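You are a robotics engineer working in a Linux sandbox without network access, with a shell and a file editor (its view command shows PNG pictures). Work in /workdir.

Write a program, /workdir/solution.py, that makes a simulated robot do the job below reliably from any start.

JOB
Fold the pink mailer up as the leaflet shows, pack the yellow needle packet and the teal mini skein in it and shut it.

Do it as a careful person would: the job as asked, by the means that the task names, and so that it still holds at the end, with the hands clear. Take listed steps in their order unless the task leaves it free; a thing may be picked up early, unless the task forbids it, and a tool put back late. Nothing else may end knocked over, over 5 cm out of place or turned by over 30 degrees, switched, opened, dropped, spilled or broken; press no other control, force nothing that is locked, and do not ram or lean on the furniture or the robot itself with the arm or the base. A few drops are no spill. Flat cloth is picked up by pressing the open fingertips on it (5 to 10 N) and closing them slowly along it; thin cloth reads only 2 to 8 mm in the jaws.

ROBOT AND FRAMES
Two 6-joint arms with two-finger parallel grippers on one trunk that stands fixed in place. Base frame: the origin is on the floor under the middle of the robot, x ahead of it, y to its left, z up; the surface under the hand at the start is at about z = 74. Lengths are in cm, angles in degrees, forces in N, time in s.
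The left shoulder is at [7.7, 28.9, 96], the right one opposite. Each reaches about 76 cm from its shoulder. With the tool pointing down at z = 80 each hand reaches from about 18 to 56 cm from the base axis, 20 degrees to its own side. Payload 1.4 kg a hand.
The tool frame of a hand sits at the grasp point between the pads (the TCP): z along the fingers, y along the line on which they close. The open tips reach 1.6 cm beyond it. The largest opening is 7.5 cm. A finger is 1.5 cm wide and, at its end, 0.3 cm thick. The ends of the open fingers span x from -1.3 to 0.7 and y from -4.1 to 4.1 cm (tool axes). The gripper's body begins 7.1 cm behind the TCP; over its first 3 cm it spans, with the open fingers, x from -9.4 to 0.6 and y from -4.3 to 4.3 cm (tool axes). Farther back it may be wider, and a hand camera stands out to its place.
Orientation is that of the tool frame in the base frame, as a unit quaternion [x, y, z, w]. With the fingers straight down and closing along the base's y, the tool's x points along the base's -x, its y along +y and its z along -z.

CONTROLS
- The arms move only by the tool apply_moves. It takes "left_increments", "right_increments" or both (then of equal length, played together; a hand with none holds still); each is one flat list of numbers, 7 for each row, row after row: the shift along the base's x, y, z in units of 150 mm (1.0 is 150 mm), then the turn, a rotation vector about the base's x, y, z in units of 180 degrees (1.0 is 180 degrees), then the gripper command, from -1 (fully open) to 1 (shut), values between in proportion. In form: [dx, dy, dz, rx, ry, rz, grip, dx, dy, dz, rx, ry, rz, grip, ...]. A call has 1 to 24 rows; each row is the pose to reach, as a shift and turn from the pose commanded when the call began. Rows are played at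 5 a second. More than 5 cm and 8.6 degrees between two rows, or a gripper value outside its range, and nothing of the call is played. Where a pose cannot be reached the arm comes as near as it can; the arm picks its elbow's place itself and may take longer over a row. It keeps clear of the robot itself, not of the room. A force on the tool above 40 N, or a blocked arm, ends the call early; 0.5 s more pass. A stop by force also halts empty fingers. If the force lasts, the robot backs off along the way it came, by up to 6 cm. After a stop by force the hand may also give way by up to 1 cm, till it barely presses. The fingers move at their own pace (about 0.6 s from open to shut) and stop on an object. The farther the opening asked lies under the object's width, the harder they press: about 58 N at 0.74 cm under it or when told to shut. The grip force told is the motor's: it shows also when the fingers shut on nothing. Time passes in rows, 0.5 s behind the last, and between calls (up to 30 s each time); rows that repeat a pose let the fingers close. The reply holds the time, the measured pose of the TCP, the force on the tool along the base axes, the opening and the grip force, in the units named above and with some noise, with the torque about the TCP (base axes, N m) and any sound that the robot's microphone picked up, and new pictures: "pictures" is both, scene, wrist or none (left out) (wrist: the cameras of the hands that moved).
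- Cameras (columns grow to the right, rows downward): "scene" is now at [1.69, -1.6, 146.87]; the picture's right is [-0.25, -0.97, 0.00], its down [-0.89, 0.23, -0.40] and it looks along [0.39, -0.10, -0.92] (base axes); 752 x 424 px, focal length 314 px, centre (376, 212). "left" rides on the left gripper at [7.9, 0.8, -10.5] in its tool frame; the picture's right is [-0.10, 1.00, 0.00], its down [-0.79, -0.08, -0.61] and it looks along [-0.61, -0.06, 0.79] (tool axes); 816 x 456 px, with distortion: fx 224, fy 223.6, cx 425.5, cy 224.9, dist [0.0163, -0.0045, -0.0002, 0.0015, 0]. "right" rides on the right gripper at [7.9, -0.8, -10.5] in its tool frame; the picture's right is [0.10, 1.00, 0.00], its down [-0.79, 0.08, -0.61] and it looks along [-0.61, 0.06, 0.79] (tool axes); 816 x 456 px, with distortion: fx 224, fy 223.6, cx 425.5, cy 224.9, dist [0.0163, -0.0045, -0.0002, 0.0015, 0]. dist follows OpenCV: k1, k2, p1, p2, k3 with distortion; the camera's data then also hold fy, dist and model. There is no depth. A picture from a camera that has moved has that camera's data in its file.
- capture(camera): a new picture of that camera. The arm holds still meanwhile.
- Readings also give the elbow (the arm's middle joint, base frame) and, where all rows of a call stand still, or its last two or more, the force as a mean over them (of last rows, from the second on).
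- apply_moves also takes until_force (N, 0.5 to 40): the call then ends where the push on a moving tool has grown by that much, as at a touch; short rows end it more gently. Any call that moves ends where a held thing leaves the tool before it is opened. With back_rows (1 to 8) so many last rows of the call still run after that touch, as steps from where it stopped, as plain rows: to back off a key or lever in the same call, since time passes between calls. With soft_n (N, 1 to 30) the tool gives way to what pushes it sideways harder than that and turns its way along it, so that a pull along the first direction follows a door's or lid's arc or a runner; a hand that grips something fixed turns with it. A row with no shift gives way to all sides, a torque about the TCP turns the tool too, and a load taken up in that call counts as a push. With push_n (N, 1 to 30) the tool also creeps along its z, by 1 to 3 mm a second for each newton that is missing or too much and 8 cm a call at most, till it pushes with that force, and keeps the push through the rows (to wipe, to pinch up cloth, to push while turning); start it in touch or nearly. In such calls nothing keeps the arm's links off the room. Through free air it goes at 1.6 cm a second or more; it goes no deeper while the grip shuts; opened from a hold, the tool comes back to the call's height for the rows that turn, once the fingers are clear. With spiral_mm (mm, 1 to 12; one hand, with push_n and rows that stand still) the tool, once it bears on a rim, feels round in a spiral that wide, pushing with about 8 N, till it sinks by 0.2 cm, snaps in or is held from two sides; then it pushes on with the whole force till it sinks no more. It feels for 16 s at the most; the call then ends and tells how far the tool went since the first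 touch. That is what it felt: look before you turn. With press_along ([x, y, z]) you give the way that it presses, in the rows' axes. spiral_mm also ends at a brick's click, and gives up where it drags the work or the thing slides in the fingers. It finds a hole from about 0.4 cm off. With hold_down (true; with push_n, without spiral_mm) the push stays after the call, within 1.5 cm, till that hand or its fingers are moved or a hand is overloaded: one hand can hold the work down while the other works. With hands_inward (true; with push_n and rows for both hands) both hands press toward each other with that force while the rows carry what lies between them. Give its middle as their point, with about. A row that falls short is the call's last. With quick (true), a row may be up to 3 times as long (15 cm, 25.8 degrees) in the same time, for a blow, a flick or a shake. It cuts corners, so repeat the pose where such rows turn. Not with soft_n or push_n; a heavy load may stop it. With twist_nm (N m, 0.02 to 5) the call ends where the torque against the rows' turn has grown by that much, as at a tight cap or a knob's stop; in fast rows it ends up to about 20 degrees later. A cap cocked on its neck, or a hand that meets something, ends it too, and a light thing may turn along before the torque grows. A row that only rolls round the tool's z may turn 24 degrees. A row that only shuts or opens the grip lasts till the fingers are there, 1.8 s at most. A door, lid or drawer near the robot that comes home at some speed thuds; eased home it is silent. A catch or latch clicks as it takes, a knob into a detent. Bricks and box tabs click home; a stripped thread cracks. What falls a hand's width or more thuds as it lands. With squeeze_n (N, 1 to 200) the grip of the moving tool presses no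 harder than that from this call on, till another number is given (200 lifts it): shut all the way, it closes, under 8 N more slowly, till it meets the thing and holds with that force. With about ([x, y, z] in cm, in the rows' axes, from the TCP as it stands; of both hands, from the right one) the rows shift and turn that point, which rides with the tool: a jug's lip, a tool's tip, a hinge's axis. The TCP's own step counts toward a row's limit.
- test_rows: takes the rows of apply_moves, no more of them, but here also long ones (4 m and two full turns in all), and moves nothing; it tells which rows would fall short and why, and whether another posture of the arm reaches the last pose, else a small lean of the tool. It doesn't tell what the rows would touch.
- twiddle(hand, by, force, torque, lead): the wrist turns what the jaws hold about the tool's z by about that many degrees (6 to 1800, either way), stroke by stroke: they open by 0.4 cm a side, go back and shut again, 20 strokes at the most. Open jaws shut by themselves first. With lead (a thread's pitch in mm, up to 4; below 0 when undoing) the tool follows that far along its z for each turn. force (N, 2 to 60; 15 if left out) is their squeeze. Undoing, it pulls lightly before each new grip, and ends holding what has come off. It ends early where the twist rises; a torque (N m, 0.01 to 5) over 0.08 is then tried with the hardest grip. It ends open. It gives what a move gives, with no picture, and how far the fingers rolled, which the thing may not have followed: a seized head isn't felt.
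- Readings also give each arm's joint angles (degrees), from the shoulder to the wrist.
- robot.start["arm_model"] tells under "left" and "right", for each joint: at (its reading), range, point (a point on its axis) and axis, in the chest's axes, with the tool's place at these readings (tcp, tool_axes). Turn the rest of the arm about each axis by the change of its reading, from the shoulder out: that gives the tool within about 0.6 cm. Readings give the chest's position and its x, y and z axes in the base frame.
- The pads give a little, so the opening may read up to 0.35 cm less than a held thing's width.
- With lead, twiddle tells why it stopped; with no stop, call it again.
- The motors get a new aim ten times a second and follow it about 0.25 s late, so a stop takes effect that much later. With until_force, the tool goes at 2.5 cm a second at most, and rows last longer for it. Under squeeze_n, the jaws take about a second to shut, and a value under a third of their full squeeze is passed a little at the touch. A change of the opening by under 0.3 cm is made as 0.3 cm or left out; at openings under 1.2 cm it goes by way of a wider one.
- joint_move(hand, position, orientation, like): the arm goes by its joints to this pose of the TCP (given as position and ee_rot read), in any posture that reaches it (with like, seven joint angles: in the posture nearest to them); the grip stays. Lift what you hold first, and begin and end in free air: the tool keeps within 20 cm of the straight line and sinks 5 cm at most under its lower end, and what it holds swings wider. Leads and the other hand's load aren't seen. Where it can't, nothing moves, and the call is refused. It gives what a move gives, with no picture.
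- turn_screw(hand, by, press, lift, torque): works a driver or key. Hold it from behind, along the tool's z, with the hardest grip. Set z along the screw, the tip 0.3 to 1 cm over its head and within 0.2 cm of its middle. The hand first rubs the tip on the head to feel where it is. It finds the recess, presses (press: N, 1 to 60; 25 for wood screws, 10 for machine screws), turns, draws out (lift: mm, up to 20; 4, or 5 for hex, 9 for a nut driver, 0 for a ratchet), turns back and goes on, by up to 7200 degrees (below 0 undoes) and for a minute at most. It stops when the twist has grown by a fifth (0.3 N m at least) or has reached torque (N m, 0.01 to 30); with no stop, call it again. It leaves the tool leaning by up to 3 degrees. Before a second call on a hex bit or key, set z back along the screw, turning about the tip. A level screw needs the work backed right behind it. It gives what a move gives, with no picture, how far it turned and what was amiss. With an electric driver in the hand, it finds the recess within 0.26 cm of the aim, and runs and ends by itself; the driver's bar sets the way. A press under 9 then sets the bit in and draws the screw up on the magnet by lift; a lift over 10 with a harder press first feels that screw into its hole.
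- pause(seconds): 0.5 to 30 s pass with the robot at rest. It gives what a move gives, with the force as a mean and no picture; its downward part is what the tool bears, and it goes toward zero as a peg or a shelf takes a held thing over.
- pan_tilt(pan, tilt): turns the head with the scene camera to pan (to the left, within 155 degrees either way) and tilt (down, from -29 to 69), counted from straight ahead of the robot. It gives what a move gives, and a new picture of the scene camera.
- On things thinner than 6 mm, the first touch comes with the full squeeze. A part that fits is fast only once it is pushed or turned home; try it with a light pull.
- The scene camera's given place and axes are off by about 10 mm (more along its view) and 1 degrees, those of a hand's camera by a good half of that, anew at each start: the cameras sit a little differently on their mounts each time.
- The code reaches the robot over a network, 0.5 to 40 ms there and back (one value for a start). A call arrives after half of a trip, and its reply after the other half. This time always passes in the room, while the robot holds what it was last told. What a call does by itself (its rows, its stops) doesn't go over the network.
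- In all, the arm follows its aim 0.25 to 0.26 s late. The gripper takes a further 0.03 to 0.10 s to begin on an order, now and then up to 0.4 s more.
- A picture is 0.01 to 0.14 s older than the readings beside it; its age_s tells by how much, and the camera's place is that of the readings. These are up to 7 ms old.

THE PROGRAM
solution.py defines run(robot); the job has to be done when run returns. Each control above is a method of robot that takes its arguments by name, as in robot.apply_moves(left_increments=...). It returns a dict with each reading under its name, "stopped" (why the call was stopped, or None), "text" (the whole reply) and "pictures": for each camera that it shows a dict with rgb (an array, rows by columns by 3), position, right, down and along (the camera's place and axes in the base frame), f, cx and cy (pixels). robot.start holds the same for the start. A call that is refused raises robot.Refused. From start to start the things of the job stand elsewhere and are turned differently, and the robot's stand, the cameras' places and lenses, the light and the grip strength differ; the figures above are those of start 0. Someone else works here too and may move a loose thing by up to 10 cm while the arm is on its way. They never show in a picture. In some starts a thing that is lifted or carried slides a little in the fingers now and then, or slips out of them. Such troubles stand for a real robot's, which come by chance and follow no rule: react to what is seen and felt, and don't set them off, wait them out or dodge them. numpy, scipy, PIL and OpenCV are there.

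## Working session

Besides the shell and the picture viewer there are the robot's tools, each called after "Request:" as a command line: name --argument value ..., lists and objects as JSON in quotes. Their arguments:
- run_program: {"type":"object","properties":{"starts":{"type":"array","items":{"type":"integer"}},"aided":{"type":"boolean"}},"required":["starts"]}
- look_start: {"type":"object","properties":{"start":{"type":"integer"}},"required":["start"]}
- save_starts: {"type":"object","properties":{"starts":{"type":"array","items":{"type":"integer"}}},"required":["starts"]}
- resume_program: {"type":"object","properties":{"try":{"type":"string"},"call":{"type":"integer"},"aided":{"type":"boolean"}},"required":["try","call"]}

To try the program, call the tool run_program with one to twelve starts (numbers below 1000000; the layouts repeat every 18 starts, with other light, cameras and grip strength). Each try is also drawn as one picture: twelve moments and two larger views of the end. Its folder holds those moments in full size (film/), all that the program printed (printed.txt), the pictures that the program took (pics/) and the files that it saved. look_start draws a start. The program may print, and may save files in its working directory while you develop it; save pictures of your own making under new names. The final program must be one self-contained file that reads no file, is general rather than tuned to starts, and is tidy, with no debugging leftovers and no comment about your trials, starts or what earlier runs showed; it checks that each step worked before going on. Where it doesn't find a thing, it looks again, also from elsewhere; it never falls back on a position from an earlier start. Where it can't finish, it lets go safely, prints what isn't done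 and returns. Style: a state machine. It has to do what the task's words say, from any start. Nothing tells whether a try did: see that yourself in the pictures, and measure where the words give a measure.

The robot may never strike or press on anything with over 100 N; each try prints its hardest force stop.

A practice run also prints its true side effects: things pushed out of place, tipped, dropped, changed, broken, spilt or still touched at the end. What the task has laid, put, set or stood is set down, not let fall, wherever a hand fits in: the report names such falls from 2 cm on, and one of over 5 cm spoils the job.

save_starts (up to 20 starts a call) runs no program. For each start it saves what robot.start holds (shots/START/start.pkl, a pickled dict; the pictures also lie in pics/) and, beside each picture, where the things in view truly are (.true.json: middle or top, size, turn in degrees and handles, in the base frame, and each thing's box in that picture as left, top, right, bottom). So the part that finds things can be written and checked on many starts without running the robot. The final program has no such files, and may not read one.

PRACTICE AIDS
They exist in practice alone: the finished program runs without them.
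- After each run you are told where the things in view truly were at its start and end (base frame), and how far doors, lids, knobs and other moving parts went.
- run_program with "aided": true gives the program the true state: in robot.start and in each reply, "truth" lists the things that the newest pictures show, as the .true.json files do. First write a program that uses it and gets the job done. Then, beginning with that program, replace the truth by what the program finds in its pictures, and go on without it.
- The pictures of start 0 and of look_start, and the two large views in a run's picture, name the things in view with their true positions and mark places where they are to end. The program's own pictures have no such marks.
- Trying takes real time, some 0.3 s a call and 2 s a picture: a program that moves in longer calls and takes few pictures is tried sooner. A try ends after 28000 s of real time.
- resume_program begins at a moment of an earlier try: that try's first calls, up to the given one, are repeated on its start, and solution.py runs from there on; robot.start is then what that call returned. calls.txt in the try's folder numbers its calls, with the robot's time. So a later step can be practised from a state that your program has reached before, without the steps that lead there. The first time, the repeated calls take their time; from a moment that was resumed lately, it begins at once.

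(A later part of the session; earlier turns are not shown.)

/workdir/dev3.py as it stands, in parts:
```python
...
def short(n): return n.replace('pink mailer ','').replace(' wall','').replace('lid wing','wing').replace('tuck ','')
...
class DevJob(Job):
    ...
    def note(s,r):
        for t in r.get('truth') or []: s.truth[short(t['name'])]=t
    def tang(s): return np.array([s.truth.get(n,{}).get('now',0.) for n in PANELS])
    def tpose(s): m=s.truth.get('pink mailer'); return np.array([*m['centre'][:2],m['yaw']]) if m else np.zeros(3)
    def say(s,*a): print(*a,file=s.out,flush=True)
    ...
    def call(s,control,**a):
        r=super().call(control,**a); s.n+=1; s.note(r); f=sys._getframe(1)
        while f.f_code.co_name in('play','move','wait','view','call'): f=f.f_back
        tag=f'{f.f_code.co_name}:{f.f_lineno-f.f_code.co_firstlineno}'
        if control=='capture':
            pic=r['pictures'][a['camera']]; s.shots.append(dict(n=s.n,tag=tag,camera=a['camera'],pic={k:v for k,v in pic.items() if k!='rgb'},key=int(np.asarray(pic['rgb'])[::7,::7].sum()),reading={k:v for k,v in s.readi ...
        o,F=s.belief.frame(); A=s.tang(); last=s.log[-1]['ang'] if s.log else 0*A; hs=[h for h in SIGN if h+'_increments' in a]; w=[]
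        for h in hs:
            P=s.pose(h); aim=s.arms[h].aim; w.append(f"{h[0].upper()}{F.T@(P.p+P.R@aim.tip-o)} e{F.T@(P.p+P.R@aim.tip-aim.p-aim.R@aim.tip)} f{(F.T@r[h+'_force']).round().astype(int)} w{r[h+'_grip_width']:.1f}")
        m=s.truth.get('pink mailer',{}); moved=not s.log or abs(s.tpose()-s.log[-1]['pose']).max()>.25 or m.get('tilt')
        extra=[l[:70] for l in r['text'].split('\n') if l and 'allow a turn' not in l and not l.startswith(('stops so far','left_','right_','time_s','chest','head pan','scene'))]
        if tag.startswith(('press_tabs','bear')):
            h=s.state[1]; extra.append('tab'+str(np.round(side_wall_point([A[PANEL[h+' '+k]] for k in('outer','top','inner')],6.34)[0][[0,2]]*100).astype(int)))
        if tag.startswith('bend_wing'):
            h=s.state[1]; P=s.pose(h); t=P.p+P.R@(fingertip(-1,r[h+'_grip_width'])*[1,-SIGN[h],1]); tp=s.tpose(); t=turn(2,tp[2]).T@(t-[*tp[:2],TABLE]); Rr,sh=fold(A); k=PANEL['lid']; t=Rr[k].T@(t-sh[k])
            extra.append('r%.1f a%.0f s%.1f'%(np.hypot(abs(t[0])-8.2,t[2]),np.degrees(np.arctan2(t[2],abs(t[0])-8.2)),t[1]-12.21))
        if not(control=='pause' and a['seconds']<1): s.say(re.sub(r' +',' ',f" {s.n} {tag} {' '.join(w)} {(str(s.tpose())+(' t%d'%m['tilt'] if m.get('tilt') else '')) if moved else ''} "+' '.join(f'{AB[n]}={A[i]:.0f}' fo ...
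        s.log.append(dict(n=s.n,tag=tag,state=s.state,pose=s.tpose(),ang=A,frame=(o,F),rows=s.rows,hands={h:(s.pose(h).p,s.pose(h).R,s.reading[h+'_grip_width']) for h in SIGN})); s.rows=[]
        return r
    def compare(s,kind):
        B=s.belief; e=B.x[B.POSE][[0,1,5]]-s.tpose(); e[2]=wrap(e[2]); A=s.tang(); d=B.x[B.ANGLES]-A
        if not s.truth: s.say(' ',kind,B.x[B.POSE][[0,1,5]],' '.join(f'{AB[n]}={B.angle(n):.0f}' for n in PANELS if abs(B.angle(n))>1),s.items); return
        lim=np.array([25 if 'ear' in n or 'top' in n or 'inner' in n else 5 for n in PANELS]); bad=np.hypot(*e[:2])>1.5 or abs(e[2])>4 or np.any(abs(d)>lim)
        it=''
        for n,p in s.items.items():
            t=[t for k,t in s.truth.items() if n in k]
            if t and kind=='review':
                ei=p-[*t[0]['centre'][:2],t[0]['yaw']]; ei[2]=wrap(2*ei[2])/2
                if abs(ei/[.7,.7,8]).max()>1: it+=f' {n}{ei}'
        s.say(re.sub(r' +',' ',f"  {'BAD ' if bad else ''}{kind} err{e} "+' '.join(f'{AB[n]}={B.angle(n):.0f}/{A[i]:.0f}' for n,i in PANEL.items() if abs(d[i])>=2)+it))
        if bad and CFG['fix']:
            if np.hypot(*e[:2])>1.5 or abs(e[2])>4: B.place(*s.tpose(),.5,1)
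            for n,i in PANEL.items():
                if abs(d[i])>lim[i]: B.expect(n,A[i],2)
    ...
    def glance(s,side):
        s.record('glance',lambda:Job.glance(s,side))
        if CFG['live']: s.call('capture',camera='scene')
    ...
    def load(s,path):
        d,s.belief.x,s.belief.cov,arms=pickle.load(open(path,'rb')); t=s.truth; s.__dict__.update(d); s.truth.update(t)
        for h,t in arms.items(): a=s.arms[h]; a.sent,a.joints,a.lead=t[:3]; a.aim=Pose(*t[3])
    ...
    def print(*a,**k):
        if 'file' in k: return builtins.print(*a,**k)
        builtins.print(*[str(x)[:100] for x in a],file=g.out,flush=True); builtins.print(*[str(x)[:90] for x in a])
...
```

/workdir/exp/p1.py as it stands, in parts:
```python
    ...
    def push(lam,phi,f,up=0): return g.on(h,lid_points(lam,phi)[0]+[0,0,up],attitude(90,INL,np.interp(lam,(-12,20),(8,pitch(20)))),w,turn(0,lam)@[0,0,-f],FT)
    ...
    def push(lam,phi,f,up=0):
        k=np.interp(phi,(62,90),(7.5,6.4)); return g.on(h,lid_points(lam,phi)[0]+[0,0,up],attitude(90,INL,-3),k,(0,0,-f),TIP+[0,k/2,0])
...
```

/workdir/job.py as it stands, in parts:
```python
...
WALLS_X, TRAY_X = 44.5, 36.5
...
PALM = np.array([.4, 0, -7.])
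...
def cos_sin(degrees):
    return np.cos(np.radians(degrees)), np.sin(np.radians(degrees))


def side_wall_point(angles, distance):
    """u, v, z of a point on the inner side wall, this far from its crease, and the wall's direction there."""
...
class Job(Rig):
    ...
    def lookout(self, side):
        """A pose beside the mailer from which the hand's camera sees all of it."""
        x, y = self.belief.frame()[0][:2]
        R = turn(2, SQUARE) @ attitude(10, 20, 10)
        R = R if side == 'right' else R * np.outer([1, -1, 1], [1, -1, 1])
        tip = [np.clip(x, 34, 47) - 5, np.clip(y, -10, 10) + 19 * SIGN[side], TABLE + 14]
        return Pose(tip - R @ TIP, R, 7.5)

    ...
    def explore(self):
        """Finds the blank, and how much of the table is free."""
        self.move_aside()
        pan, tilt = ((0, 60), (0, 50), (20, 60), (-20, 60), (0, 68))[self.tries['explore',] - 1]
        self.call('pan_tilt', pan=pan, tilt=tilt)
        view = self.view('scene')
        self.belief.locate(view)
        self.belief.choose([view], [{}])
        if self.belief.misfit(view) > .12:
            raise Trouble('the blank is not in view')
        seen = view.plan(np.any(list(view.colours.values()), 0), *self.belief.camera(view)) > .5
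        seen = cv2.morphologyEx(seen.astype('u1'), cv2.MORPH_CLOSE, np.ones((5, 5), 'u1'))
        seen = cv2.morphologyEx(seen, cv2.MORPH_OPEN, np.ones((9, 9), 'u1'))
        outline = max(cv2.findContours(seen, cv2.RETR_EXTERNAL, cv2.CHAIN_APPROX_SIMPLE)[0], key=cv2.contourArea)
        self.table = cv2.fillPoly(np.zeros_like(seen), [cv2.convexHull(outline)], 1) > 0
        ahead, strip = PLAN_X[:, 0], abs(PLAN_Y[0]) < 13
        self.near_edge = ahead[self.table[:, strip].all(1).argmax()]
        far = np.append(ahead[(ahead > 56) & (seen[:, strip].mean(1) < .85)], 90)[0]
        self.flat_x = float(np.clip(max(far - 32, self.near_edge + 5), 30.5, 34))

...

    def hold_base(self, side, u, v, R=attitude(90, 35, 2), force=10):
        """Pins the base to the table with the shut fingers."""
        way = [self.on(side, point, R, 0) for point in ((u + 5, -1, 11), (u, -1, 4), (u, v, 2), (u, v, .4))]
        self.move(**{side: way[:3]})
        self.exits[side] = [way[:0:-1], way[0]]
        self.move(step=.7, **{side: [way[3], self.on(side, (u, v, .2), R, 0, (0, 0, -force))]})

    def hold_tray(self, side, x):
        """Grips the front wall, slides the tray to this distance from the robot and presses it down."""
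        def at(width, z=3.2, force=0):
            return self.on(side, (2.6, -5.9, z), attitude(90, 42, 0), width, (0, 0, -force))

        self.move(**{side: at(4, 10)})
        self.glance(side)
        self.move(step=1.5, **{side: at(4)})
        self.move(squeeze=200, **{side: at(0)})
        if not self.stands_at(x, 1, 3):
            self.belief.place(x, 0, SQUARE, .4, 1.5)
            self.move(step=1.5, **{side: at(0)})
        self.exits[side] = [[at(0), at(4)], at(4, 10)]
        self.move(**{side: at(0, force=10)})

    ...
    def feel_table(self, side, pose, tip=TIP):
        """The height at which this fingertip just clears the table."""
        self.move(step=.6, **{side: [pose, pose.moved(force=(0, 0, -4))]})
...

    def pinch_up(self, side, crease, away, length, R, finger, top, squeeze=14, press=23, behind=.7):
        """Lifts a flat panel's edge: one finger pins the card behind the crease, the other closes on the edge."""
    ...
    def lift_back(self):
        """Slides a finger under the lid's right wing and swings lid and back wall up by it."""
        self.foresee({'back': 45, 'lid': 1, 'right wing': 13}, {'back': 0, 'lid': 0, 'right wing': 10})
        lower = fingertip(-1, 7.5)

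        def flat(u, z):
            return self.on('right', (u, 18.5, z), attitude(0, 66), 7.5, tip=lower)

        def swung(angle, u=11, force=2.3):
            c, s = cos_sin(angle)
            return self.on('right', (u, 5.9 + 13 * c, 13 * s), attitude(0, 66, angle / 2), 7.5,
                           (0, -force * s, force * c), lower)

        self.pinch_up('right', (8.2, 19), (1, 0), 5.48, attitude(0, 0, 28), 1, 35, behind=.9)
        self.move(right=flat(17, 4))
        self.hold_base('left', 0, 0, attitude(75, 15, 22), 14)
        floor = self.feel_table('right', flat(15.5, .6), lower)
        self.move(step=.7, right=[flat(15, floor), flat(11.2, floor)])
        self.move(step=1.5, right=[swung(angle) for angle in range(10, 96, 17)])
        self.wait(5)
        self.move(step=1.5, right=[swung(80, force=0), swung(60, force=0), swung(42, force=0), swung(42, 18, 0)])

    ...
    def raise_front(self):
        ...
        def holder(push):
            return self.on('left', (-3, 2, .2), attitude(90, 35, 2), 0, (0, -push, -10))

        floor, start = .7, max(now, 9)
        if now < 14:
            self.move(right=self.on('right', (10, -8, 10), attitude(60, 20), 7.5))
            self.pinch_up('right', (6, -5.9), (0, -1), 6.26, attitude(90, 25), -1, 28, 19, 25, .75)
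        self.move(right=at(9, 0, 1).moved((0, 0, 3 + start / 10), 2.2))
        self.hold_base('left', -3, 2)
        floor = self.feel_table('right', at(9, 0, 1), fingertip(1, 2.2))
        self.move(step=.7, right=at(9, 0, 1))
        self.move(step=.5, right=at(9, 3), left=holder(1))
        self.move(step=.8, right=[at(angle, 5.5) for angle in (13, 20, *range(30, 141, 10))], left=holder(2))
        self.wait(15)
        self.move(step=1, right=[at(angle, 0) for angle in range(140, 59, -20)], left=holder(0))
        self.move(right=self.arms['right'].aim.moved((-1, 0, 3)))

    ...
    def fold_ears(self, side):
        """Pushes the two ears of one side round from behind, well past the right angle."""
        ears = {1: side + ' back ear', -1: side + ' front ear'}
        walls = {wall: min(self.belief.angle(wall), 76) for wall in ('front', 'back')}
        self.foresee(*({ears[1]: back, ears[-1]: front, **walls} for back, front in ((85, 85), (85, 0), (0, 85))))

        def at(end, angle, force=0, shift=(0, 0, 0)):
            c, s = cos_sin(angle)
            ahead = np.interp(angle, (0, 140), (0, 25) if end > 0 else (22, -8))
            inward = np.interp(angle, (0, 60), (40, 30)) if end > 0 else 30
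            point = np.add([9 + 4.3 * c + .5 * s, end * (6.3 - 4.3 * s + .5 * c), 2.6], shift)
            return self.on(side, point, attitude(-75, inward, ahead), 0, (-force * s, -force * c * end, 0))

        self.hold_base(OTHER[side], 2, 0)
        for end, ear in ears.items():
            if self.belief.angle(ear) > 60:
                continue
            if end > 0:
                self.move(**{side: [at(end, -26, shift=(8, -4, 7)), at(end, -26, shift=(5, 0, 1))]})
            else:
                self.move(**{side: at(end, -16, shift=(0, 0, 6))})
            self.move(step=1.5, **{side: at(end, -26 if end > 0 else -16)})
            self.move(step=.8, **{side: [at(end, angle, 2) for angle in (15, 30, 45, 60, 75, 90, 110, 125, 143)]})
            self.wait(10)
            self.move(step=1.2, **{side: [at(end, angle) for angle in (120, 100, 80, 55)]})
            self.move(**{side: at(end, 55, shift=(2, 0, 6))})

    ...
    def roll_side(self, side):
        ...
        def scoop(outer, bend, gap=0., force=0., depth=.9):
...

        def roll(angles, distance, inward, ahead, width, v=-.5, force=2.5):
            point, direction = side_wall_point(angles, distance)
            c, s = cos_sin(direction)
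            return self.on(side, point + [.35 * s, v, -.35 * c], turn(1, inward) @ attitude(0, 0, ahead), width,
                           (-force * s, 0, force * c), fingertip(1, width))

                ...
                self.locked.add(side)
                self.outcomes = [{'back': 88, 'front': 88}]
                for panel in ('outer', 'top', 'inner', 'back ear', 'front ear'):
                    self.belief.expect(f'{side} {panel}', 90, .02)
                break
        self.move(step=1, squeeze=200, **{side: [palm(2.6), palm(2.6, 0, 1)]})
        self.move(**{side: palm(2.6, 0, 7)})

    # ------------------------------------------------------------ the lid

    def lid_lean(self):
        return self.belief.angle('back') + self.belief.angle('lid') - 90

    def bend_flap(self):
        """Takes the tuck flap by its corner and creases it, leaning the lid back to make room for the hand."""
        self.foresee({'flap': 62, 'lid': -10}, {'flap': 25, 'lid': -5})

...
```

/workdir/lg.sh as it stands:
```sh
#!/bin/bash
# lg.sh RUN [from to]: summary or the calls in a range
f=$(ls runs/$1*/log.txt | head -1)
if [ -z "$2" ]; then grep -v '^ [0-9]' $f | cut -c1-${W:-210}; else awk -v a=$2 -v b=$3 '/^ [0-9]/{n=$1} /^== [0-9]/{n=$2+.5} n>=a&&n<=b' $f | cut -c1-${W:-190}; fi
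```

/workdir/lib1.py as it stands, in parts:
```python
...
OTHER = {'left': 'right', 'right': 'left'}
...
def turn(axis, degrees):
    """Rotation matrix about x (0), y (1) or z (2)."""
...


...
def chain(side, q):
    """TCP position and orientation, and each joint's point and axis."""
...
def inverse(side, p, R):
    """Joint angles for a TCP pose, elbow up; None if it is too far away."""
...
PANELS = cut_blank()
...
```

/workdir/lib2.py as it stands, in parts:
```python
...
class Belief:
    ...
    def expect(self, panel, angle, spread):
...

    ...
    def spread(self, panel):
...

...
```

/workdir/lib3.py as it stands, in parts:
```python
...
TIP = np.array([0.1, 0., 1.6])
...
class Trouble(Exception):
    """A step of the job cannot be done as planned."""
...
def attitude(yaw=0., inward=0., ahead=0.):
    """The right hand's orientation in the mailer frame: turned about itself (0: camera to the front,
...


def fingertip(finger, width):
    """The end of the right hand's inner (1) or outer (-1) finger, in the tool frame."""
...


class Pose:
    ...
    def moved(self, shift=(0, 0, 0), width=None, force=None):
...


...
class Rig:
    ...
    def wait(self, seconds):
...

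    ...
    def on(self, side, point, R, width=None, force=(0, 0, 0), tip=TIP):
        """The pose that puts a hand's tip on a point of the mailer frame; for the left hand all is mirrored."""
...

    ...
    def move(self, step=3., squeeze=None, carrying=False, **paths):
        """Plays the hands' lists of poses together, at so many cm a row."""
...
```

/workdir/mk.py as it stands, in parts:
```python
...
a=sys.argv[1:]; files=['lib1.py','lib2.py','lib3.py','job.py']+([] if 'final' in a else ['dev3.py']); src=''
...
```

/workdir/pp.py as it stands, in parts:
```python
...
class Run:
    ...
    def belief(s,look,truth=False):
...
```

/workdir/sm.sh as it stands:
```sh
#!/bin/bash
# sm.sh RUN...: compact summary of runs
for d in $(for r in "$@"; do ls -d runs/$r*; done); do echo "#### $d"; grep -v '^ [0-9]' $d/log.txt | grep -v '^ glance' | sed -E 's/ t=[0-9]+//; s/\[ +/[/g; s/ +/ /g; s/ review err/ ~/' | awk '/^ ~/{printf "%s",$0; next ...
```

```bash
cd /workdir; c(){ ./lg.sh $1 $2 $3 | grep -v -e withdraw -e pinch_up -e in_step | sed -E 's/ e\[/ [/; s/stopped in row ([0-9]+) \([a-z]+ hand\): the held.*\|/SLIP\1/; s/heard: //' | cut -c1-150; }; c 064_start0 238 283; c 064_start0 287 322
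```

```text
== 238 roll_side right [ 46.    0.2 -88. ] front=85 back=92 lid=-1 RFE=83 RBE=89 RW=14 LFE=85 LBE=85 t=450
 glance err[ 0.4 0. -0.1] RBE=91/89 LBE=88/85
 248 roll_side:20 R[23.6 0.6 4.4] [0.3 1.1 -0.4] f[0 -3 1] w0.0 
 249 hold_base:3 L[-3. -0.2 2. ] [0. -0.2 -0. ] f[0 -2 0] w0.0 back=81 
 250 hold_base:5 L[-3. -0.5 0.3] [0. -0.5 0.1] f[-4 -3 19] w0.0 
 251 feel_table:2 R[23.6 0.6 0.2] [0.3 1.1 -0.6] f[0 0 0] w0.0 
 252 roll_side:23 R[20.4 -0.1 5.1] [-0. 0.4 -0. ] f[1 3 -2] w0.0 RO=12 RT=6 RI=25 
 253 roll_side:24 R[7. -0.2 6.3] [0.4 -1.4 2.8] f[0 -1 1] w6.8 front=83 RFE=90 RBE=90 RO=90 RT=28 RI=66 
 254 roll_side:24 R[6.7 1.2 3.2] [0.2 -0. -0.3] f[0 -3 1] w3.4 RT=23 RI=127 
 255 press_tabs:14 R[8. -3.5 7.7] [0.2 -0.2 -0.2] f[1 -5 8] w3.7 tab[590 159]
 256 press_tabs:15 R[8. -2.9 7.5] [0.2 0.4 0.3] f[1 -11 17] w3.7 [46.4 0. -86. ] RT=24 RI=126 tab[591 154]
 257 bear:4 R[8. -2.8 7.4] [0.2 0.5 0.4] f[1 -11 23] w3.7 tab[590 154]
 258 press_tabs:17 tab[590 154]
 259 press_tabs:19 R[7.9 -2.5 7.8] [0.1 0.8 0.2] f[-1 -1 0] w3.7 RT=24 RI=126 tab[589 159]
 260 press_tabs:20 R[9.2 -2.5 7.7] [0.2 0.8 0.1] f[-1 2 0] w0.8 RT=55 RI=124 tab[867 50]
 261 press_tabs:21 RT=57 RI=123 tab[867 48]
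 262 bear:4 R[9.3 -2.6 7.2] [0.3 0.7 0.2] f[3 -8 23] w0.9 RT=60 RI=119 tab[868 45]
 263 bear:4 R[9.3 -2.6 7.2] [0.3 0.7 0.2] f[3 -9 25] w0.9 RT=62 RI=118 tab[868 43]
 264 press_tabs:24 RT=67 RI=113 tab[867 38]
 265 press_tabs:26 R[9.2 -2.6 7.1] [0.2 0.7 0.1] f[1 -8 22] w1.3 RT=70 RI=109 tab[852 35]
 266 press_tabs:27 tab[851 36]
 267 press_tabs:19 R[8.6 -2.4 7.7] [-0.1 0.9 0.1] f[1 -1 1] w2.0 RT=62 RI=106 tab[744 58]
 268 press_tabs:20 R[9.2 -2.5 7.6] [0.2 0.8 0. ] f[-1 3 -1] w0.9 RO=90 RI=117 tab[868 42]
 269 press_tabs:21 tab[868 42]
 270 bear:4 R[9.2 -2.6 7.2] [0.2 0.7 0.2] f[2 -6 20] w0.9 RT=66 RI=114 tab[868 39]
 271 bear:4 R[9.3 -2.6 7.1] [0.3 0.7 0.1] f[3 -7 26] w0.9 RT=69 RI=111 tab[868 36]
 272 bear:4 R[9.3 -2.7 7. ] [0.3 0.6 0. ] f[3 -7 27] w0.9 RT=71 RI=109 tab[867 33]
 273 bear:4 R[9.3 -2.8 6.9] [0.3 0.5 -0.1] f[1 -4 27] w0.9 RT=72 tab[867 32]
 274 bear:4 R[9.3 -2.8 6.8] [0.3 0.5 -0.2] f[0 -5 27] w0.9 tab[867 31]
 275 press_tabs:24 RT=74 RI=106 tab[868 29]
 276 press_tabs:26 R[9.2 -2.7 6.8] [0.2 0.6 -0.2] f[1 -3 25] w1.3 front=88 RT=83 RI=97 click, click | tab[867 19]
 277 press_tabs:27 RT=90 RI=91 tab[867 11]
 278 press_tabs:34 R[8.3 -2.3 8.1] [-0. 1. 0.1] f[0 0 -1] w2.6 tab[855 12]
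 279 press_tabs:35 R[8.2 -2. 14.4] [-0.2 1.3 0.4] f[0 0 -1] w2.6 lid=-4 RT=88 RI=91 tab[855 14]
 review err[ 0.5 0.1 -0.3] LBE=87/85 packet[0.8 0.1 1. ]
== 287 roll_side left [ 46.8   0.1 -87. ] front=88 back=87 lid=-2 RW=14 LFE=85 LBE=85 t=553
 glance err[ 0.4 0. -0.3] LBE=87/85
 297 roll_side:20 L[-23.5 -0.1 4.4] [-0.3 0.4 -0.4] f[0 -1 0] w0.0 
 298 hold_base:3 R[1.8 4.2 4.2] [-1.2 4.2 2.2] f[0 -1 3] w0.0 [46.7 1.3 -85. ] t7 the right forearm leant on something, up to 13 N
 299 hold_base:5 R[2.7 1.8 0.3] [-0.3 1.8 0.1] f[0 0 8] w0.0 [46.2 0.4 -80. ] back=86 lid=-10 the right forearm leant on something, up to 17 N
 300 feel_table:2 L[-23.6 -0.1 0.2] [-0.4 0.4 -0.6] f[0 -1 1] w0.0 
 301 roll_side:23 L[-20.2 -0.7 5.1] [0.2 -0.2 0. ] f[-1 2 -2] w0.0 LO=14 LT=6 LI=25 
 302 roll_side:24 L[-6.9 -0.6 6.2] [-0.4 -1.8 2.7] f[0 -1 2] w6.8 LFE=90 LBE=90 LO=90 LT=46 LI=46 
 303 roll_side:24 L[-6.8 0.5 3. ] [-0.3 -0.7 -0.5] f[1 -4 1] w3.4 LT=96 LI=54 
 304 press_tabs:14 L[-8.4 -4.1 7.3] [-0.6 -0.8 -0.6] f[-1 -4 2] w3.7 [46.2 0.4 -81. ] LI=58 tab[598 61]
 305 press_tabs:15 L[-8.4 -3.9 7.1] [-0.6 -0.6 -0.1] f[-3 -11 16] w3.7 tab[598 58]
 306 bear:4 L[-8.3 -3.7 7.1] [-0.5 -0.4 0.1] f[0 -3 7] w3.7 SLIP2 tab[595 59]
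 307 bear:4 L[-8.4 -3.5 7. ] [-0.5 -0.2 -0. ] f[-1 -8 16] w3.6 R[2.6 1.8 0.3] e[-0.4 1.8 0.1] f[1 4 13] w0.0 tab[596 61]
 308 bear:4 L[-8.4 -3.5 7. ] [-0.5 -0.2 -0. ] f[-1 -7 23] w3.6 tab[594 61]
 309 press_tabs:17 tab[590 61]
 310 press_tabs:19 L[-8.3 -3.4 7.4] [-0.4 -0.1 -0.2] f[-1 1 -2] w3.6 tab[593 62]
 311 press_tabs:20 L[-9.2 -3.4 7.5] [-0.2 -0.1 -0.1] f[2 2 3] w0.9 [46.5 0.3 -82. ] LT=71 LI=109 tab[869 33]
 312 press_tabs:21 tab[869 33]
 313 bear:4 L[-9.4 -3.4 7. ] [-0.4 -0.1 -0. ] f[-2 -10 25] w1.0 [46.4 0.3 -83. ] front=89 LT=86 LI=95 click, click | tab[869 16]
 314 press_tabs:34 L[-8.5 -3.3 7.9] [-0.2 -0. -0.1] f[-1 0 -1] w2.6 LT=89 LI=90 tab[855 13]
 315 press_tabs:35 L[-8.4 -3. 14.2] [-0. 0.3 0.2] f[0 0 -1] w2.6 [46.4 0.3 -82. ] tab[856 14]
 review err[0.5 0.1 0.2] RT=90/87 RI=90/92 LT=90/88 packet[0.8 0.1 1. ]
```

```bash
cd /workdir; c(){ ./lg.sh $1 $2 $3 | grep -v -e withdraw -e pinch_up -e in_step | sed -E 's/ e\[/ [/; s/stopped in row ([0-9]+) \([a-z]+ hand\): the held.*\|/SLIP\1/; s/heard: //' | cut -c1-150; }; c 064_start1 275 300; c 064_start1 373 412;  c 064_start2 357 374
```

```text
== 275 roll_side left [ 46.2   0.  -87. ] front=88 back=87 lid=-2 RT=81 RI=98 RW=16 LFE=84 LBE=83 t=540
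 glance err[-0.2 -0. 0.1] RT=90/81 RI=90/98 LBE=87/83
 285 roll_side:20 L[-23.6 -0.3 4.4] [-0.4 0.2 -0.4] f[1 -2 0] w0.0 
 286 hold_base:3 R[3. 0.2 2. ] [0. 0.2 0. ] f[1 -2 0] w0.0 [47.4 -0.5 -82. ] 
 287 hold_base:5 R[3. -0.3 0.3] [0. -0.3 0.1] f[4 -3 19] w0.0 
 288 feel_table:2 L[-23.6 -0.1 0.3] [-0.4 0.4 -0.5] f[0 0 1] w0.0 
 289 roll_side:23 L[-20.1 -0.8 5.3] [0.3 -0.3 0.2] f[-1 2 -1] w0.0 
 290 roll_side:24 L[-7.4 -0.8 5.8] [-0.8 -2. 2.3] f[-1 -2 1] w6.8 
 291 roll_side:24 L[-7.3 0.6 3. ] [-0.8 -0.6 -0.4] f[-1 -1 0] w3.4 
 292 press_tabs:14 L[-8.1 -3.7 7.7] [-0.3 -0.4 -0.2] f[-1 2 1] w3.7 tab[2256 131]
 293 press_tabs:15 L[-7.9 -3.5 7.1] [-0.1 -0.2 -0.1] f[0 1 0] w3.7 tab[2256 131]
 294 bear:4 L[-8.2 -3.7 6.5] [-0.4 -0.4 -0.5] f[0 2 5] w3.7 tab[2256 131]
 295 bear:4 L[-8.4 -3.6 6.4] [-0.5 -0.3 -0.6] f[0 1 9] w3.7 front=90 tab[2256 131]
 296 bear:4 L[-8.4 -3.7 6.2] [-0.5 -0.4 -0.8] f[1 3 14] w3.7 front=91 tab[2256 131]
 297 bear:4 L[-8.4 -3.8 6.1] [-0.6 -0.5 -0.9] f[0 3 19] w3.7 tab[2256 133]
 298 press_tabs:17 tab[2256 133]
 299 press_tabs:19 L[-8. -3.5 7.6] [-0.2 -0.2 -0. ] f[1 1 -1] w3.7 front=90 LFE=73 tab[2256 133]
 300 press_tabs:20 L[-9. -3.4 7.5] [-0. -0.1 -0.1] f[3 4 0] w0.2 LFE=82 LBE=85 tab[2256 133]
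== 373 roll_side left [ 44.5   0.  -91. ] front=90 back=90 RT=80 RI=99 RW=15 LFE=80 LBE=84 LT=-1 LI=12 t=720
 glance err[-0.3 0. 0.8] front=88/90 RT=90/80 RI=90/99 LFE=85/80 LBE=86/84 LT=4/-1 LI=7/12
 383 roll_side:20 L[-23.6 -0.2 4.5] [-0.3 0.3 -0.3] f[1 -1 0] w0.0 
 384 hold_base:3 R[1.5 3.4 4.2] [-1.5 3.4 2.2] f[-1 -1 3] w0.0 [44.5 1.5 -89. ] t6 the right forearm leant on something, up to 14 N
 385 hold_base:5 R[2.6 1.3 0.4] [-0.4 1.3 0.2] f[1 2 13] w0.0 [44. 0.2 -82. ] back=87 lid=-7 the right forearm leant on something, up to 17 N
 386 feel_table:2 L[-23.6 -0. 0.2] [-0.3 0.5 -0.6] f[0 -1 1] w0.0 
 387 roll_side:23 L[-20.2 -0.7 5.1] [0.2 -0.2 -0. ] f[-2 3 -2] w0.0 LO=9 LT=6 LI=34 
 388 roll_side:24 L[-7. -0.5 6.3] [-0.5 -1.7 2.8] f[0 1 1] w6.7 LFE=89 LBE=89 LO=82 LT=14 LI=88 
 389 roll_side:24 L[-6.8 0.7 3. ] [-0.3 -0.5 -0.5] f[0 -2 1] w3.2 LBE=90 LO=90 LT=9 LI=140 
 390 press_tabs:14 L[-8.3 -4.1 7.5] [-0.5 -0.8 -0.4] f[-3 -7 8] w3.6 LT=13 LI=139 tab[624 148]
 391 press_tabs:15 L[-8.3 -3.7 7.4] [-0.5 -0.4 0.2] f[-4 -11 18] w3.6 [44.2 0.2 -83. ] LT=15 LI=138 tab[624 147]
 392 bear:4 L[-8.3 -3.6 7.3] [-0.5 -0.3 0.3] f[-4 -14 25] w3.6 tab[619 149]
 393 press_tabs:17 [44.3 0.2 -84. ] tab[619 149]
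 394 press_tabs:19 L[-8.2 -3.3 7.6] [-0.4 -0. 0. ] f[-1 -2 1] w3.6 LT=12 LI=140 tab[616 153]
 395 press_tabs:20 L[-9.2 -3.1 7.6] [-0.2 0.2 -0. ] f[1 4 1] w0.8 [44.3 0.4 -86. ] lid=-8 LT=55 LI=124 tab[867 50]
 396 press_tabs:21 [44.3 0.5 -87. ] LT=57 LI=122 tab[867 48]
 397 bear:4 L[-9.4 -3.1 7.1] [-0.4 0.2 0.1] f[-5 -9 24] w0.9 LT=61 LI=119 tab[867 44]
 398 bear:4 L[-9.5 -3.1 7.1] [-0.5 0.2 0.1] f[-4 -11 24] w0.9 tab[867 44]
 399 bear:4 L[-9.4 -3.2 7.1] [-0.4 0.1 0.1] f[-5 -7 25] w0.9 tab[868 43]
 400 press_tabs:24 tab[868 43]
 401 press_tabs:26 L[-9.4 -3.1 7. ] [-0.4 0.2 0. ] f[-3 -7 22] w1.2 LT=69 LI=108 tab[838 36]
 402 press_tabs:27 tab[839 36]
 403 press_tabs:19 L[-8.8 -3.1 7.6] [-0.2 0.2 0. ] f[-2 2 -2] w1.9 LT=56 LI=114 tab[756 61]
 404 press_tabs:20 L[-9.2 -3.2 7.6] [-0.2 0.1 -0. ] f[0 2 0] w0.9 LT=58 LI=121 tab[868 47]
 405 press_tabs:21 tab[868 47]
 406 bear:4 L[-9.3 -3.1 7.2] [-0.3 0.2 0.2] f[-5 -9 22] w0.9 [44.4 0.5 -88. ] LT=59 LI=120 tab[867 46]
 407 bear:4 L[-9.4 -3.2 7.1] [-0.4 0.1 0.1] f[-2 -7 26] w0.8 tab[868 45]
 408 bear:4 L[-9.4 -3.2 7.1] [-0.4 0.1 0.1] f[-2 -7 27] w0.9 tab[867 45]
 409 bear:4 L[-9.5 -3.2 6.9] [-0.5 0.1 -0.1] f[-4 -8 26] w0.9 tab[867 45]
 410 bear:4 L[-9.5 -3.3 6.8] [-0.5 -0. -0.2] f[-2 -3 27] w0.8 tab[868 45]
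 411 bear:4 L[-9.6 -3.3 6.8] [-0.6 -0. -0.2] f[-2 -4 27] w0.8 tab[868 45]
 412 bear:4 L[-9.5 -3.4 6.6] [-0.5 -0.1 -0.4] f[-2 -3 28] w0.8 tab[868 45]
== 357 roll_side left [ 47.9   0.8 -90. ] front=88 back=87 lid=-2 RT=84 RI=96 RW=15 LFE=82 LBE=84 t=672
 glance err[0.2 0.2 0.6] RT=90/84 RI=90/96 LBE=88/84
 367 roll_side:20 L[-23.6 -0.1 4.4] [-0.4 0.4 -0.4] f[0 -2 0] w0.0 
 368 hold_base:3 R[4.6 -0.7 5.4] [1.6 -0.7 3.4] f[-1 2 -1] w0.0 [48. 1.8 -89. ] the right forearm leant on something, up to 17 N | stopped in row 16 (
roll_side left was cut short: stopped in row 16 (right hand): the arm was blocked; the commanded pose is now the measured one
 369 back_off:6 L[-27.4 -0.3 10.8] [-0.1 0.2 -0.2] f[0 0 -1] w1.5 
 370 back_off:6 R[7.4 -0.9 12.9] [0. -0.1 0.3] f[-1 0 -1] w1.5 
 review err[0.1 0.2 0.1] RT=90/84 RI=90/96 LBE=87/84 LT=5/-1 LI=5/14 packet[0.7 0.2 0. ]
```

```bash
cd /workdir; cat > t3.py <<'E'
import sys; from pp import *
r=Run(sys.argv[1]); e=[e for e in r.log if e['n']==int(sys.argv[2])][0]; o,F=e['frame']
for h,p,R,w in e['rows']:
    q=inverse(h,p,R); P=chain(h,q)[2]; print(h[0],F.T@(p+R@TIP-o),q,[F.T@(x-o) for x in P[2:5]])
E
python3 t3.py 064_start0 298 | awk 'NR%2==0'; grep -n "^29[6-9]" runs/064_start0/calls.txt | cut -c1-400; python3 - <<'E'
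import pickle
s=pickle.load(open('/workdir/shots/0/start.pkl','rb'))
for j in s['arm_model']['right']['joints'] if 'joints' in s['arm_model']['right'] else s['arm_model']['right'].items(): print(j)
E
```

```text
r [16.9 -5.7 13.5] [ 11.4  22.6  99.1  43.5  69.4 -10.9] [array([ 26.3, -30.6,  46.3]), array([22.7, -6.9, 38.6]), array([22.4, -5. , 31.4])]
r [15.1 -4.8 13. ] [ 13.7  24.6  97.7  41.8  66.8 -21.4] [array([ 25.7, -29.9,  46. ]), array([21.2, -6.4, 38. ]), array([20.8, -4.4, 30.9])]
r [13.3 -3.8 12.5] [ 15.7  26.8  95.8  40.9  64.3 -32.4] [array([ 25. , -29.1,  45.6]), array([19.7, -5.8, 37.4]), array([19.2, -3.8, 30.3])]
r [11.5 -2.9 12. ] [ 17.6  29.3  93.3  41.   61.8 -43.9] [array([ 24.3, -28.2,  45. ]), array([18.2, -5.1, 36.8]), array([17.7, -3.1, 29.8])]
r [ 9.8 -1.9 11.5] [ 19.3  32.3  90.1  42.   59.5 -55.9] [array([ 23.6, -27.2,  44.3]), array([16.8, -4.3, 36.3]), array([16.2, -2.4, 29.1])]
r [ 8. -1. 11.] [ 20.8  35.6  86.1  44.2  57.6 -68.4] [array([ 22.8, -26.1,  43.4]), array([15.3, -3.3, 35.7]), array([14.8, -1.6, 28.5])]
r [ 4.7 -1.   6.3] [ 24.9  41.4  88.   34.2  58.6 -63.8] [array([ 20.8, -24.6,  41.8]), array([12.2, -3.6, 30.9]), array([11.4, -1.6, 23.8])]
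r [3. 0. 2.] [ 26.4  49.   85.2  28.5  59.1 -62.1] [array([ 19.4, -22.6,  39.3]), array([10.7, -2.6, 26.6]), array([ 9.8, -0.6, 19.5])]
296:296 580.5 s apply_moves
297:297 583.7 s apply_moves
298:298 587.4 s apply_moves
299:299 589.3 s apply_moves
('at', [23.91, 4.26, 0.0, 89.5, 85.85, 89.59, 23.49])
('range', [[-148.0, 173.0], [-88.0, 118.0], [0.0, 0.0], [2.0, 175.0], [-88.0, 88.0], [2.0, 178.0], [-118.0, 118.0]])
('point', [[6.0, -30.0, -4.09], [7.83, -29.19, 0.0], [7.83, -29.19, 0.0], [9.62, -28.39, 26.33], [32.33, -18.32, 30.71], [35.99, -16.71, 23.33], [32.39, -18.27, 19.78]])
('axis', [[0.0, 0.0, 1.0], [-0.4053, 0.9142, 0.0], [0.0, 0.0, 0.0], [-0.4053, 0.9142, 0.0], [-0.4053, 0.9142, 0.0], [-0.9142, -0.4053, -0.0068], [0.0034, 0.0092, -1.0]])
('slides', [False, False, False, False, False, False, False])
('tcp', [28.03, -18.19, 6.66])
('tool_axes', [[-1.0, -0.0073, -0.0034], [-0.0073, 0.9999, 0.0092], [0.0034, 0.0092, -1.0]])
```

```bash
cd /workdir; cat > cap.py <<'E'
def run(robot):
    print({k:v for k,v in robot.start.items() if 'joint' in k or 'elbow' in k}); print(robot.start['text'][:300])
    for c in ('left','right','scene'):
        r=robot.capture(camera=c)
E
cp cap.py solution.py
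```

```text
(no output)
```

Request:
resume_program --try "064_start0" --call 298

```text
start 0: the program ran to its end; ended at 588 s after 3 calls; force stops 0; side effects: kit box flap is still touched; picture: runs/065_start0/film.png
truly, at the start (base frame, cm): pink mailer middle [27.7, -2.9, 74.1], turned -114.0 degrees; yellow needle packet middle [43.3, -32.3, 74.8], turned 119.0 degrees; pink mailer inside top [28.0, -3.0, 74.3], turned -114.0 degrees; teal mini skein middle [28.7, 20.0, 75.7], turned -19.0 degrees; pink mailer left outer wall middle [32.8, 8.5, 74.1], turned to -0.0 degrees (shut 90.0, open 0.0); pink mailer left wall top middle [34.3, 11.7, 74.1], turned to -0.0 degrees (shut 90.0, open 0.0); pink mailer left inner wall middle [35.7, 14.8, 74.1], turned to -0.0 degrees (shut 90.0, open 0.0); pink mailer left front ear middle [24.3, 11.4, 74.1], turned to -0.0 degrees (shut 90.0, open 0.0); pink mailer left back ear middle [40.6, 4.0, 74.1], turned to 0.0 degrees (shut 90.0, open 0.0); pink mailer front wall middle [19.4, 0.9, 74.1], turned to 0.0 degrees (shut 90.0, open 0.0); pink mailer back wall middle [35.9, -6.6, 74.1], turned to -0.0 degrees (shut 90.0, open 0.0); pink mailer right back ear middle [31.0, -17.1, 74.1], turned to 0.0 degrees (shut 90.0, open 0.0); pink mailer left lid wing middle [48.4, -0.7, 74.1], turned to 0.0 degrees (shut 90.0, open 0.0); pink mailer right outer wall middle [22.5, -14.3, 74.1], turned to -0.0 degrees (shut 90.0, open 0.0); pink mailer right wall top middle [21.0, -17.4, 74.1], turned to 0.0 degrees (shut 90.0, open 0.0); pink mailer right inner wall middle [19.6, -20.6, 74.1], turned to 0.0 degrees (shut 90.0, open 0.0)
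truly, at the end (base frame, cm): pink mailer middle [46.7, 1.3, 74.8], turned -85.0 degrees; yellow needle packet middle [34.8, -36.8, 74.8], turned -179.0 degrees; pink mailer inside top [47.1, 1.3, 74.9], turned -85.0 degrees; teal mini skein middle [34.8, 36.9, 75.7], turned 2.0 degrees; pink mailer back wall middle [53.0, 1.8, 77.3], turned to 88.0 degrees (shut 90.0, open 0.0); pink mailer right back ear middle [51.1, -7.4, 77.5], turned to 89.5 degrees (shut 90.0, open 0.0); pink mailer left inner wall middle [45.3, 20.6, 75.6], turned to 13.2 degrees (shut 90.0, open 0.0); pink mailer right wall top middle [48.1, -7.7, 81.1], turned to 87.9 degrees (shut 90.0, open 0.0); pink mailer right inner wall middle [47.7, -7.3, 78.0], turned to 91.4 degrees (shut 90.0, open 0.0); pink mailer right outer wall middle [47.8, -8.0, 78.0], turned to 89.5 degrees (shut 90.0, open 0.0); pink mailer lid middle [54.4, 1.9, 86.0], turned to -0.9 degrees (shut 90.0, open 0.0); pink mailer left wall top middle [45.4, 17.2, 74.9], turned to -1.3 degrees (shut 90.0, open 0.0); pink mailer right lid wing middle [54.7, -8.6, 86.2], turned to 14.3 degrees (shut 90.0, open 0.0); pink mailer front wall middle [41.1, 0.8, 78.6], turned to 88.1 degrees (shut 90.0, open 0.0); pink mailer left outer wall middle [45.7, 13.7, 74.9], turned to 1.0 degrees (shut 90.0, open 0.0); pink mailer left back ear middle [49.7, 10.8, 77.5], turned to 84.4 degrees (shut 90.0, open 0.0)
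truly, parts that move: pink mailer left outer wall turns from 90 (shut) to 0 (open) degrees: -0 at the start, -0.8 to 1 on the way, 1 at the end; pink mailer left wall top turns from 90 (shut) to 0 (open) degrees: -0 at the start, -3.5 to 5 on the way, -1.3 at the end; pink mailer left inner wall turns from 90 (shut) to 0 (open) degrees: -0 at the start, -0 to 34.4 on the way, 13.2 at the end; pink mailer left front ear turns from 90 (shut) to 0 (open) degrees: -0 at the start, -13.7 to 142.9 on the way, 85 at the end; pink mailer left back ear turns from 90 (shut) to 0 (open) degrees: 0 at the start, -1.1 to 142.8 on the way, 84.4 at the end; pink mailer front wall turns from 90 (shut) to 0 (open) degrees: 0 at the start, 0 to 141.5 on the way, 88.1 at the end; pink mailer back wall turns from 90 (shut) to 0 (open) degrees: -0 at the start, -0.1 to 141 on the way, 88 at the end; pink mailer right back ear turns from 90 (shut) to 0 (open) degrees: 0 at the start, -8.9 to 149.2 on the way, 89.5 at the end
{'left_joint angles': [-9.7, 56.1, 0.0, 79.6, 54.4, 39.8, -10.4], 'left_elbow': [29.61, 34.0, 110.72], 'right_joint angles': [26.8, 48.1, 0.0, 83.3, 22.1, 59.9, -65.8], 'right_elbow': [25.3, -20.21, 113.6], "right joints allow a turn about the tool's z of": [190.0, -50.0]}
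time_s: 587.4
left_position: [45.32, 24.3, 79.76]
left_ee_rot: [-0.032, 0.902, -0.43, -0.005]
left_force: [-1.9, -0.5, 0.2]
left_wrist_torque: [0.03, 0.01, -0.02]
left_grip_width: 0.0
left_gripper_force: 44.7
left_joint angles: [-9.7, 56.1, 0.0, 79.6, 54.4, 39.8, -10.4]
left_elbow: [29.61, 34.0, 110
```

```bash
cd /workdir; python3 - <<'E'
import cv2,glob,numpy as np
f=sorted(glob.glob('runs/065_start0/pics/*.png')); print(f)
s=cv2.imread([x for x in f if 'scene' in x][-1])[60:290,230:560]; l=cv2.imread([x for x in f if 'left' in x][-1])[:300,250:680]
cv2.imwrite('v/a.png',np.hstack([cv2.resize(s,(717,500),interpolation=cv2.INTER_CUBIC),cv2.resize(l,(717,500),interpolation=cv2.INTER_CUBIC)]))
E
```

```text
['runs/065_start0/pics/345_left.png', 'runs/065_start0/pics/346_right.png', 'runs/065_start0/pics/347_scene.png']
```

View /workdir/v/a.png

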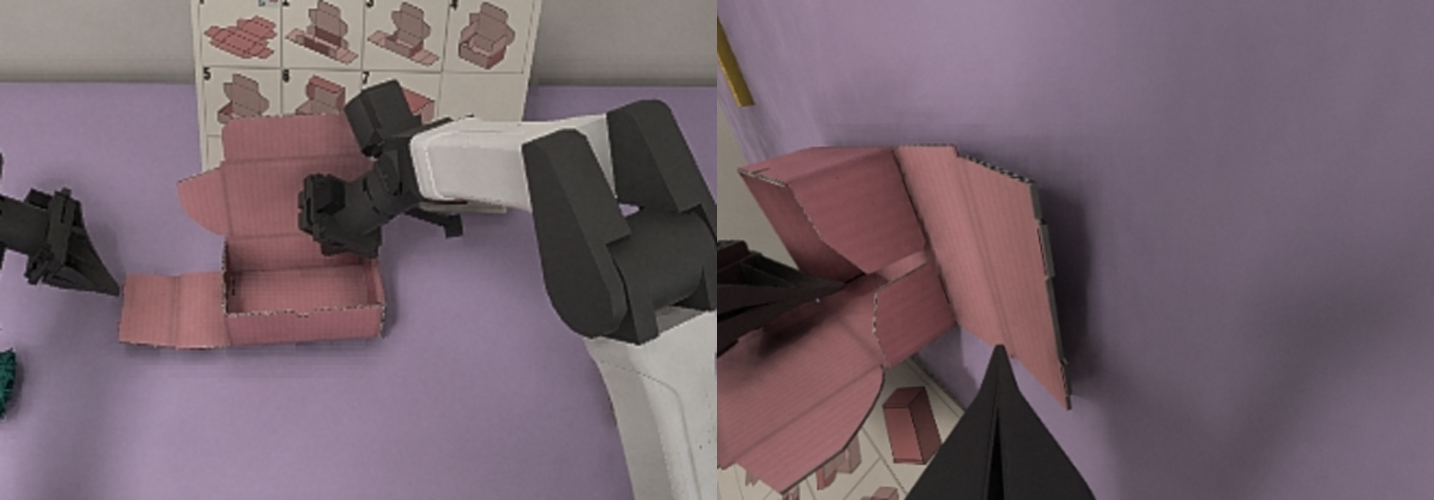

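```bash
cd /workdir; python3 - <<'E'
s=open('job.py').read()
def rep(a,b,n=1):
    global s
    assert s.count(a)>=1,a
    s=s.replace(a,b)
def between(a,b,new):
    global s
    i=s.index(a); j=s.index(b,i); s=s[:i]+new+s[j:]
between("    def hold_base(","    def hold_tray(",'''    def hold_base(self, side, u, v, R=attitude(90, 35, 8), force=10, enter=-1):
        """Pins the base to the table with the shut fingers; they come down where the wrist misses the flap."""
        def at(u, v, z, force=0):
            return self.on(side, (u, v, z), R, 0, (0, 0, -force))

        self.move(**{side: [at(u + 5, enter, 11), at(u, enter, 3.5), at(u, v, 2)]})
        self.exits[side] = [[at(u, v, .4), at(u, v, 2), at(u, v - 1, 5)], at(u + 5, -1, 11)]
        self.move(step=.7, **{side: [at(u, v, .4), at(u, v, .2, force)]})

''')
rep("self.hold_base('left', -3, 2)","self.hold_base('left', -3, 2, attitude(90, 35, 2), enter=-4)")
rep("self.hold_base(OTHER[side], 2, 0)","self.hold_base(OTHER[side], 2, .5)")
rep("self.flat_x = float(np.clip(max(far - 32, self.near_edge + 5), 30.5, 34))","self.flat_x = float(np.clip(max(min(far - 32, 32.5), self.near_edge + 5), 30.5, 34))")
rep("return self.on('right', (u, 18.5, z), attitude(0, 66), 7.5, tip=lower)","return self.on('right', (u, 18.7, z), R, 7.5, tip=lower)")
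rep("""        lower = fingertip(-1, 7.5)
""","""        lower, R = fingertip(-1, 7.5), turn(2, -12) @ attitude(0, 66)
""")
rep("""        def swung(angle, u=11, force=2.3):
            c, s = cos_sin(angle)
            return self.on('right', (u, 5.9 + 13 * c, 13 * s), attitude(0, 66, angle / 2), 7.5,
""","""        def swung(angle, u, force=2.3):
            c, s = cos_sin(angle)
            return self.on('right', (u, 5.9 + 13 * c, 13 * s), turn(0, angle / 2) @ R, 7.5,
""")
rep("right=[swung(angle) for angle in range(10, 96, 17)])","right=[swung(4, 10, 1.5), swung(10, 8.5)] + [swung(angle, 8) for angle in range(27, 96, 17)])")
rep("right=[swung(80, force=0), swung(60, force=0), swung(42, force=0), swung(42, 18, 0)])","right=[swung(80, 8, 0), swung(60, 8, 0), swung(42, 9, 0), swung(42, 18, 0)])")
between("        def roll(angles","    # ------------------------------------------------------------ the lid",'''        def roll(angles, distance, inward, ahead, width, force, pull=0., v=-.5):
            point, direction = side_wall_point(angles, distance)
            c, s = cos_sin(direction)
            return self.on(side, point + [.35 * s, v, -.35 * c], turn(1, inward) @ attitude(0, 0, ahead), width,
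                           (pull * c - force * s, 0, pull * s + force * c), fingertip(1, width))

        floor = .8
        self.pinch_up(side, (16.33, -2), (1, 0), 6.07, attitude(0, 0, 28), 1, 36, press=22, behind=.5)
        self.move(**{side: self.lookout(side)})
        if self.locked:
            self.hold_tray(OTHER[side], WALLS_X)
        else:
            self.hold_base(OTHER[side], 3, .5)
        self.move(**{side: scoop(0, 12, 1.2).moved((0, 0, 4), 0)})
        self.belief.expect(side + ' inner', 12, 4)
        self.glance(side)
        floor = self.feel_table(side, scoop(0, 12, 1.2))
        self.move(step=.5, **{side: [scoop(0, 8, 1), scoop(0, 10, 0, 1), scoop(5, 22, 0, 1.5), scoop(15, 26, 0, 1.5)]})
        self.move(step=.8, **{side: [
            scoop(25, 28, 0, 1.5, 1.1), roll((40, 14, 14), 4.6, 50, 10, 0, 1.5), roll((55, 8, 20), 3.8, 48, 20, 3.5, 2),
            roll((70, 8, 20), 2.9, 46, 25, 7.5, 2.5, -1), roll((88, 8, 20), 2, 45, 28, 7.5, 3, -1)]})
        self.move(step=.5, **{side: [
            roll((90, 25, 22), 2.1, 42, 30, 7.5, 5, 1), roll((90, 50, 22), 2.3, 36, 30, 7.5, 5.5, 1.5),
            roll((90, 75, 24), 2.5, 28, 30, 6.6, 5.5, 1.5), roll((90, 95, 30), 2.8, 18, 32, 5.6, 5, 1.5)]})
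        self.wait(6)
        self.move(step=.6, **{side: [roll((90, 95, 48), 3.3, 6, 36, 4.4, 3, 1, .6),
                                     roll((90, 92, 58), 3.8, 0, 38, 3.7, 2, 0, 1.2)]})
        self.press_tabs(side)

    def press_tabs(self, side):
        """Swings the inner wall home with the jaws and presses on the wall's top with the palm, till both tabs click."""
        def palm(width, height=0.):
            pose = self.on(side, (min(9.65 - width / 2, 9), -3.3, 7.3 + height), attitude(0, 0, 48), tip=PALM)
            return pose.moved(width=width, force=push)

        def bear(width, wanted, squeeze):
            for _ in range(3):
                missing = [0, 0, -wanted] + np.array(self.reading[side + '_force'])
                push[:] += np.clip(.8 * missing, [-3, -3, -12], [3, 3, 6])
                self.move(step=.3, squeeze=squeeze, **{side: palm(width)})
                if self.reading[side + '_force'][2] > wanted - 3:
                    break

        push, self.clicks = np.zeros(3), 0
        self.move(step=1, squeeze=200, **{side: palm(3.7, .6)})
        self.move(step=.4, **{side: palm(0, .3)})
        self.wait(2)
        if self.reading[side + '_grip_width'] < .55:
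            raise Trouble('the side wall is not between the jaws')
        self.move(step=.3, squeeze=7, **{side: palm(0)})
        bear(0, 26, 7)
        for width, squeeze in ((1.25, 200), (0, 200), (0, 7)) * 4:
            self.wait(3)
            if self.clicks >= 2:
                self.locked.add(side)
                self.outcomes = [{'back': 88, 'front': 88}]
                for panel in ('outer', 'top', 'inner', 'back ear', 'front ear'):
                    self.belief.expect(f'{side} {panel}', 90, .02)
                bear(1.25, 26, 200)
                self.wait(8)
                break
            bear(width, 28, squeeze)
        push[:] = 0
        self.move(step=1, squeeze=200, **{side: [palm(1.5), palm(2.6, 1)]})
        self.move(**{side: palm(2.6, 7)})

''')
open('job.py','w').write(s)
s=open('dev3.py').read()
rep("""        for t in r.get('truth') or []: s.truth[short(t['name'])]=t""","""        for t in r.get('truth') or []: s.truth[short(t['name'])]=dict(t,n=s.n)""")
rep("A=s.tang(); d=B.x[B.ANGLES]-A\n","A=s.tang(); d=(B.x[B.ANGLES]-A)*s.fresh()\n")
rep("    def tpose(s)","    def fresh(s): return np.array([s.truth.get(n,{}).get('n',-9)>=s.n-2 for n in PANELS])\n    def tpose(s)")
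rep("tang=s.tang(),x=","tang=s.tang(),fresh=s.fresh(),x=")
rep("if abs(d[i])>=2)+it","if abs(d[i])>=2.5 and B.spread(n)>.1)+it")
rep("abs(ei/[.7,.7,8])","abs(ei/[2,2,20])")
rep("if not(control=='pause' and a['seconds']<1):","""for l in extra:
            if 'leant' in l or 'out of reach' in l: s.say('  !',s.n,tag,l)
        if not(control=='pause' and a['seconds']<1):""")
open('dev3.py','w').write(s)
E
python3 dry.py 0 3 10 2>&1 | tail -12 | cut -c1-200; python3 mk.py load=064_start1/227 tries=1 until=bend_flap fix=0 2>&1 | tail -1
```

```text
start 0 {'mailer': [27.7, -2.9, -114.0], 'packet': [43.3, -32.3, 119.0], 'skein': [28.7, 20.0, -19.0]}
Done: the mailer is folded, packed and shut.
   ['park skein', 'park packet', 'align']
start 3 {'mailer': [33.8, 5.9, -65.0], 'packet': [36.6, -28.6, 156.0], 'skein': [24.3, 29.6, 22.0]}
Done: the mailer is folded, packed and shut.
   ['park skein', 'park packet', 'align']
start 10 {'mailer': [44.5, 8.6, -55.0], 'packet': [67.4, -16.7, 169.0], 'skein': [62.2, 34.1, -27.0]}
   park packet 10 calls 57 rows margin=(11, 'r', 8) elbow=59 x=17.2 z=2.0
Done: the mailer is folded, packed and shut.
   ['park skein', 'park packet', 'align']
IndexError: list index out of range
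```

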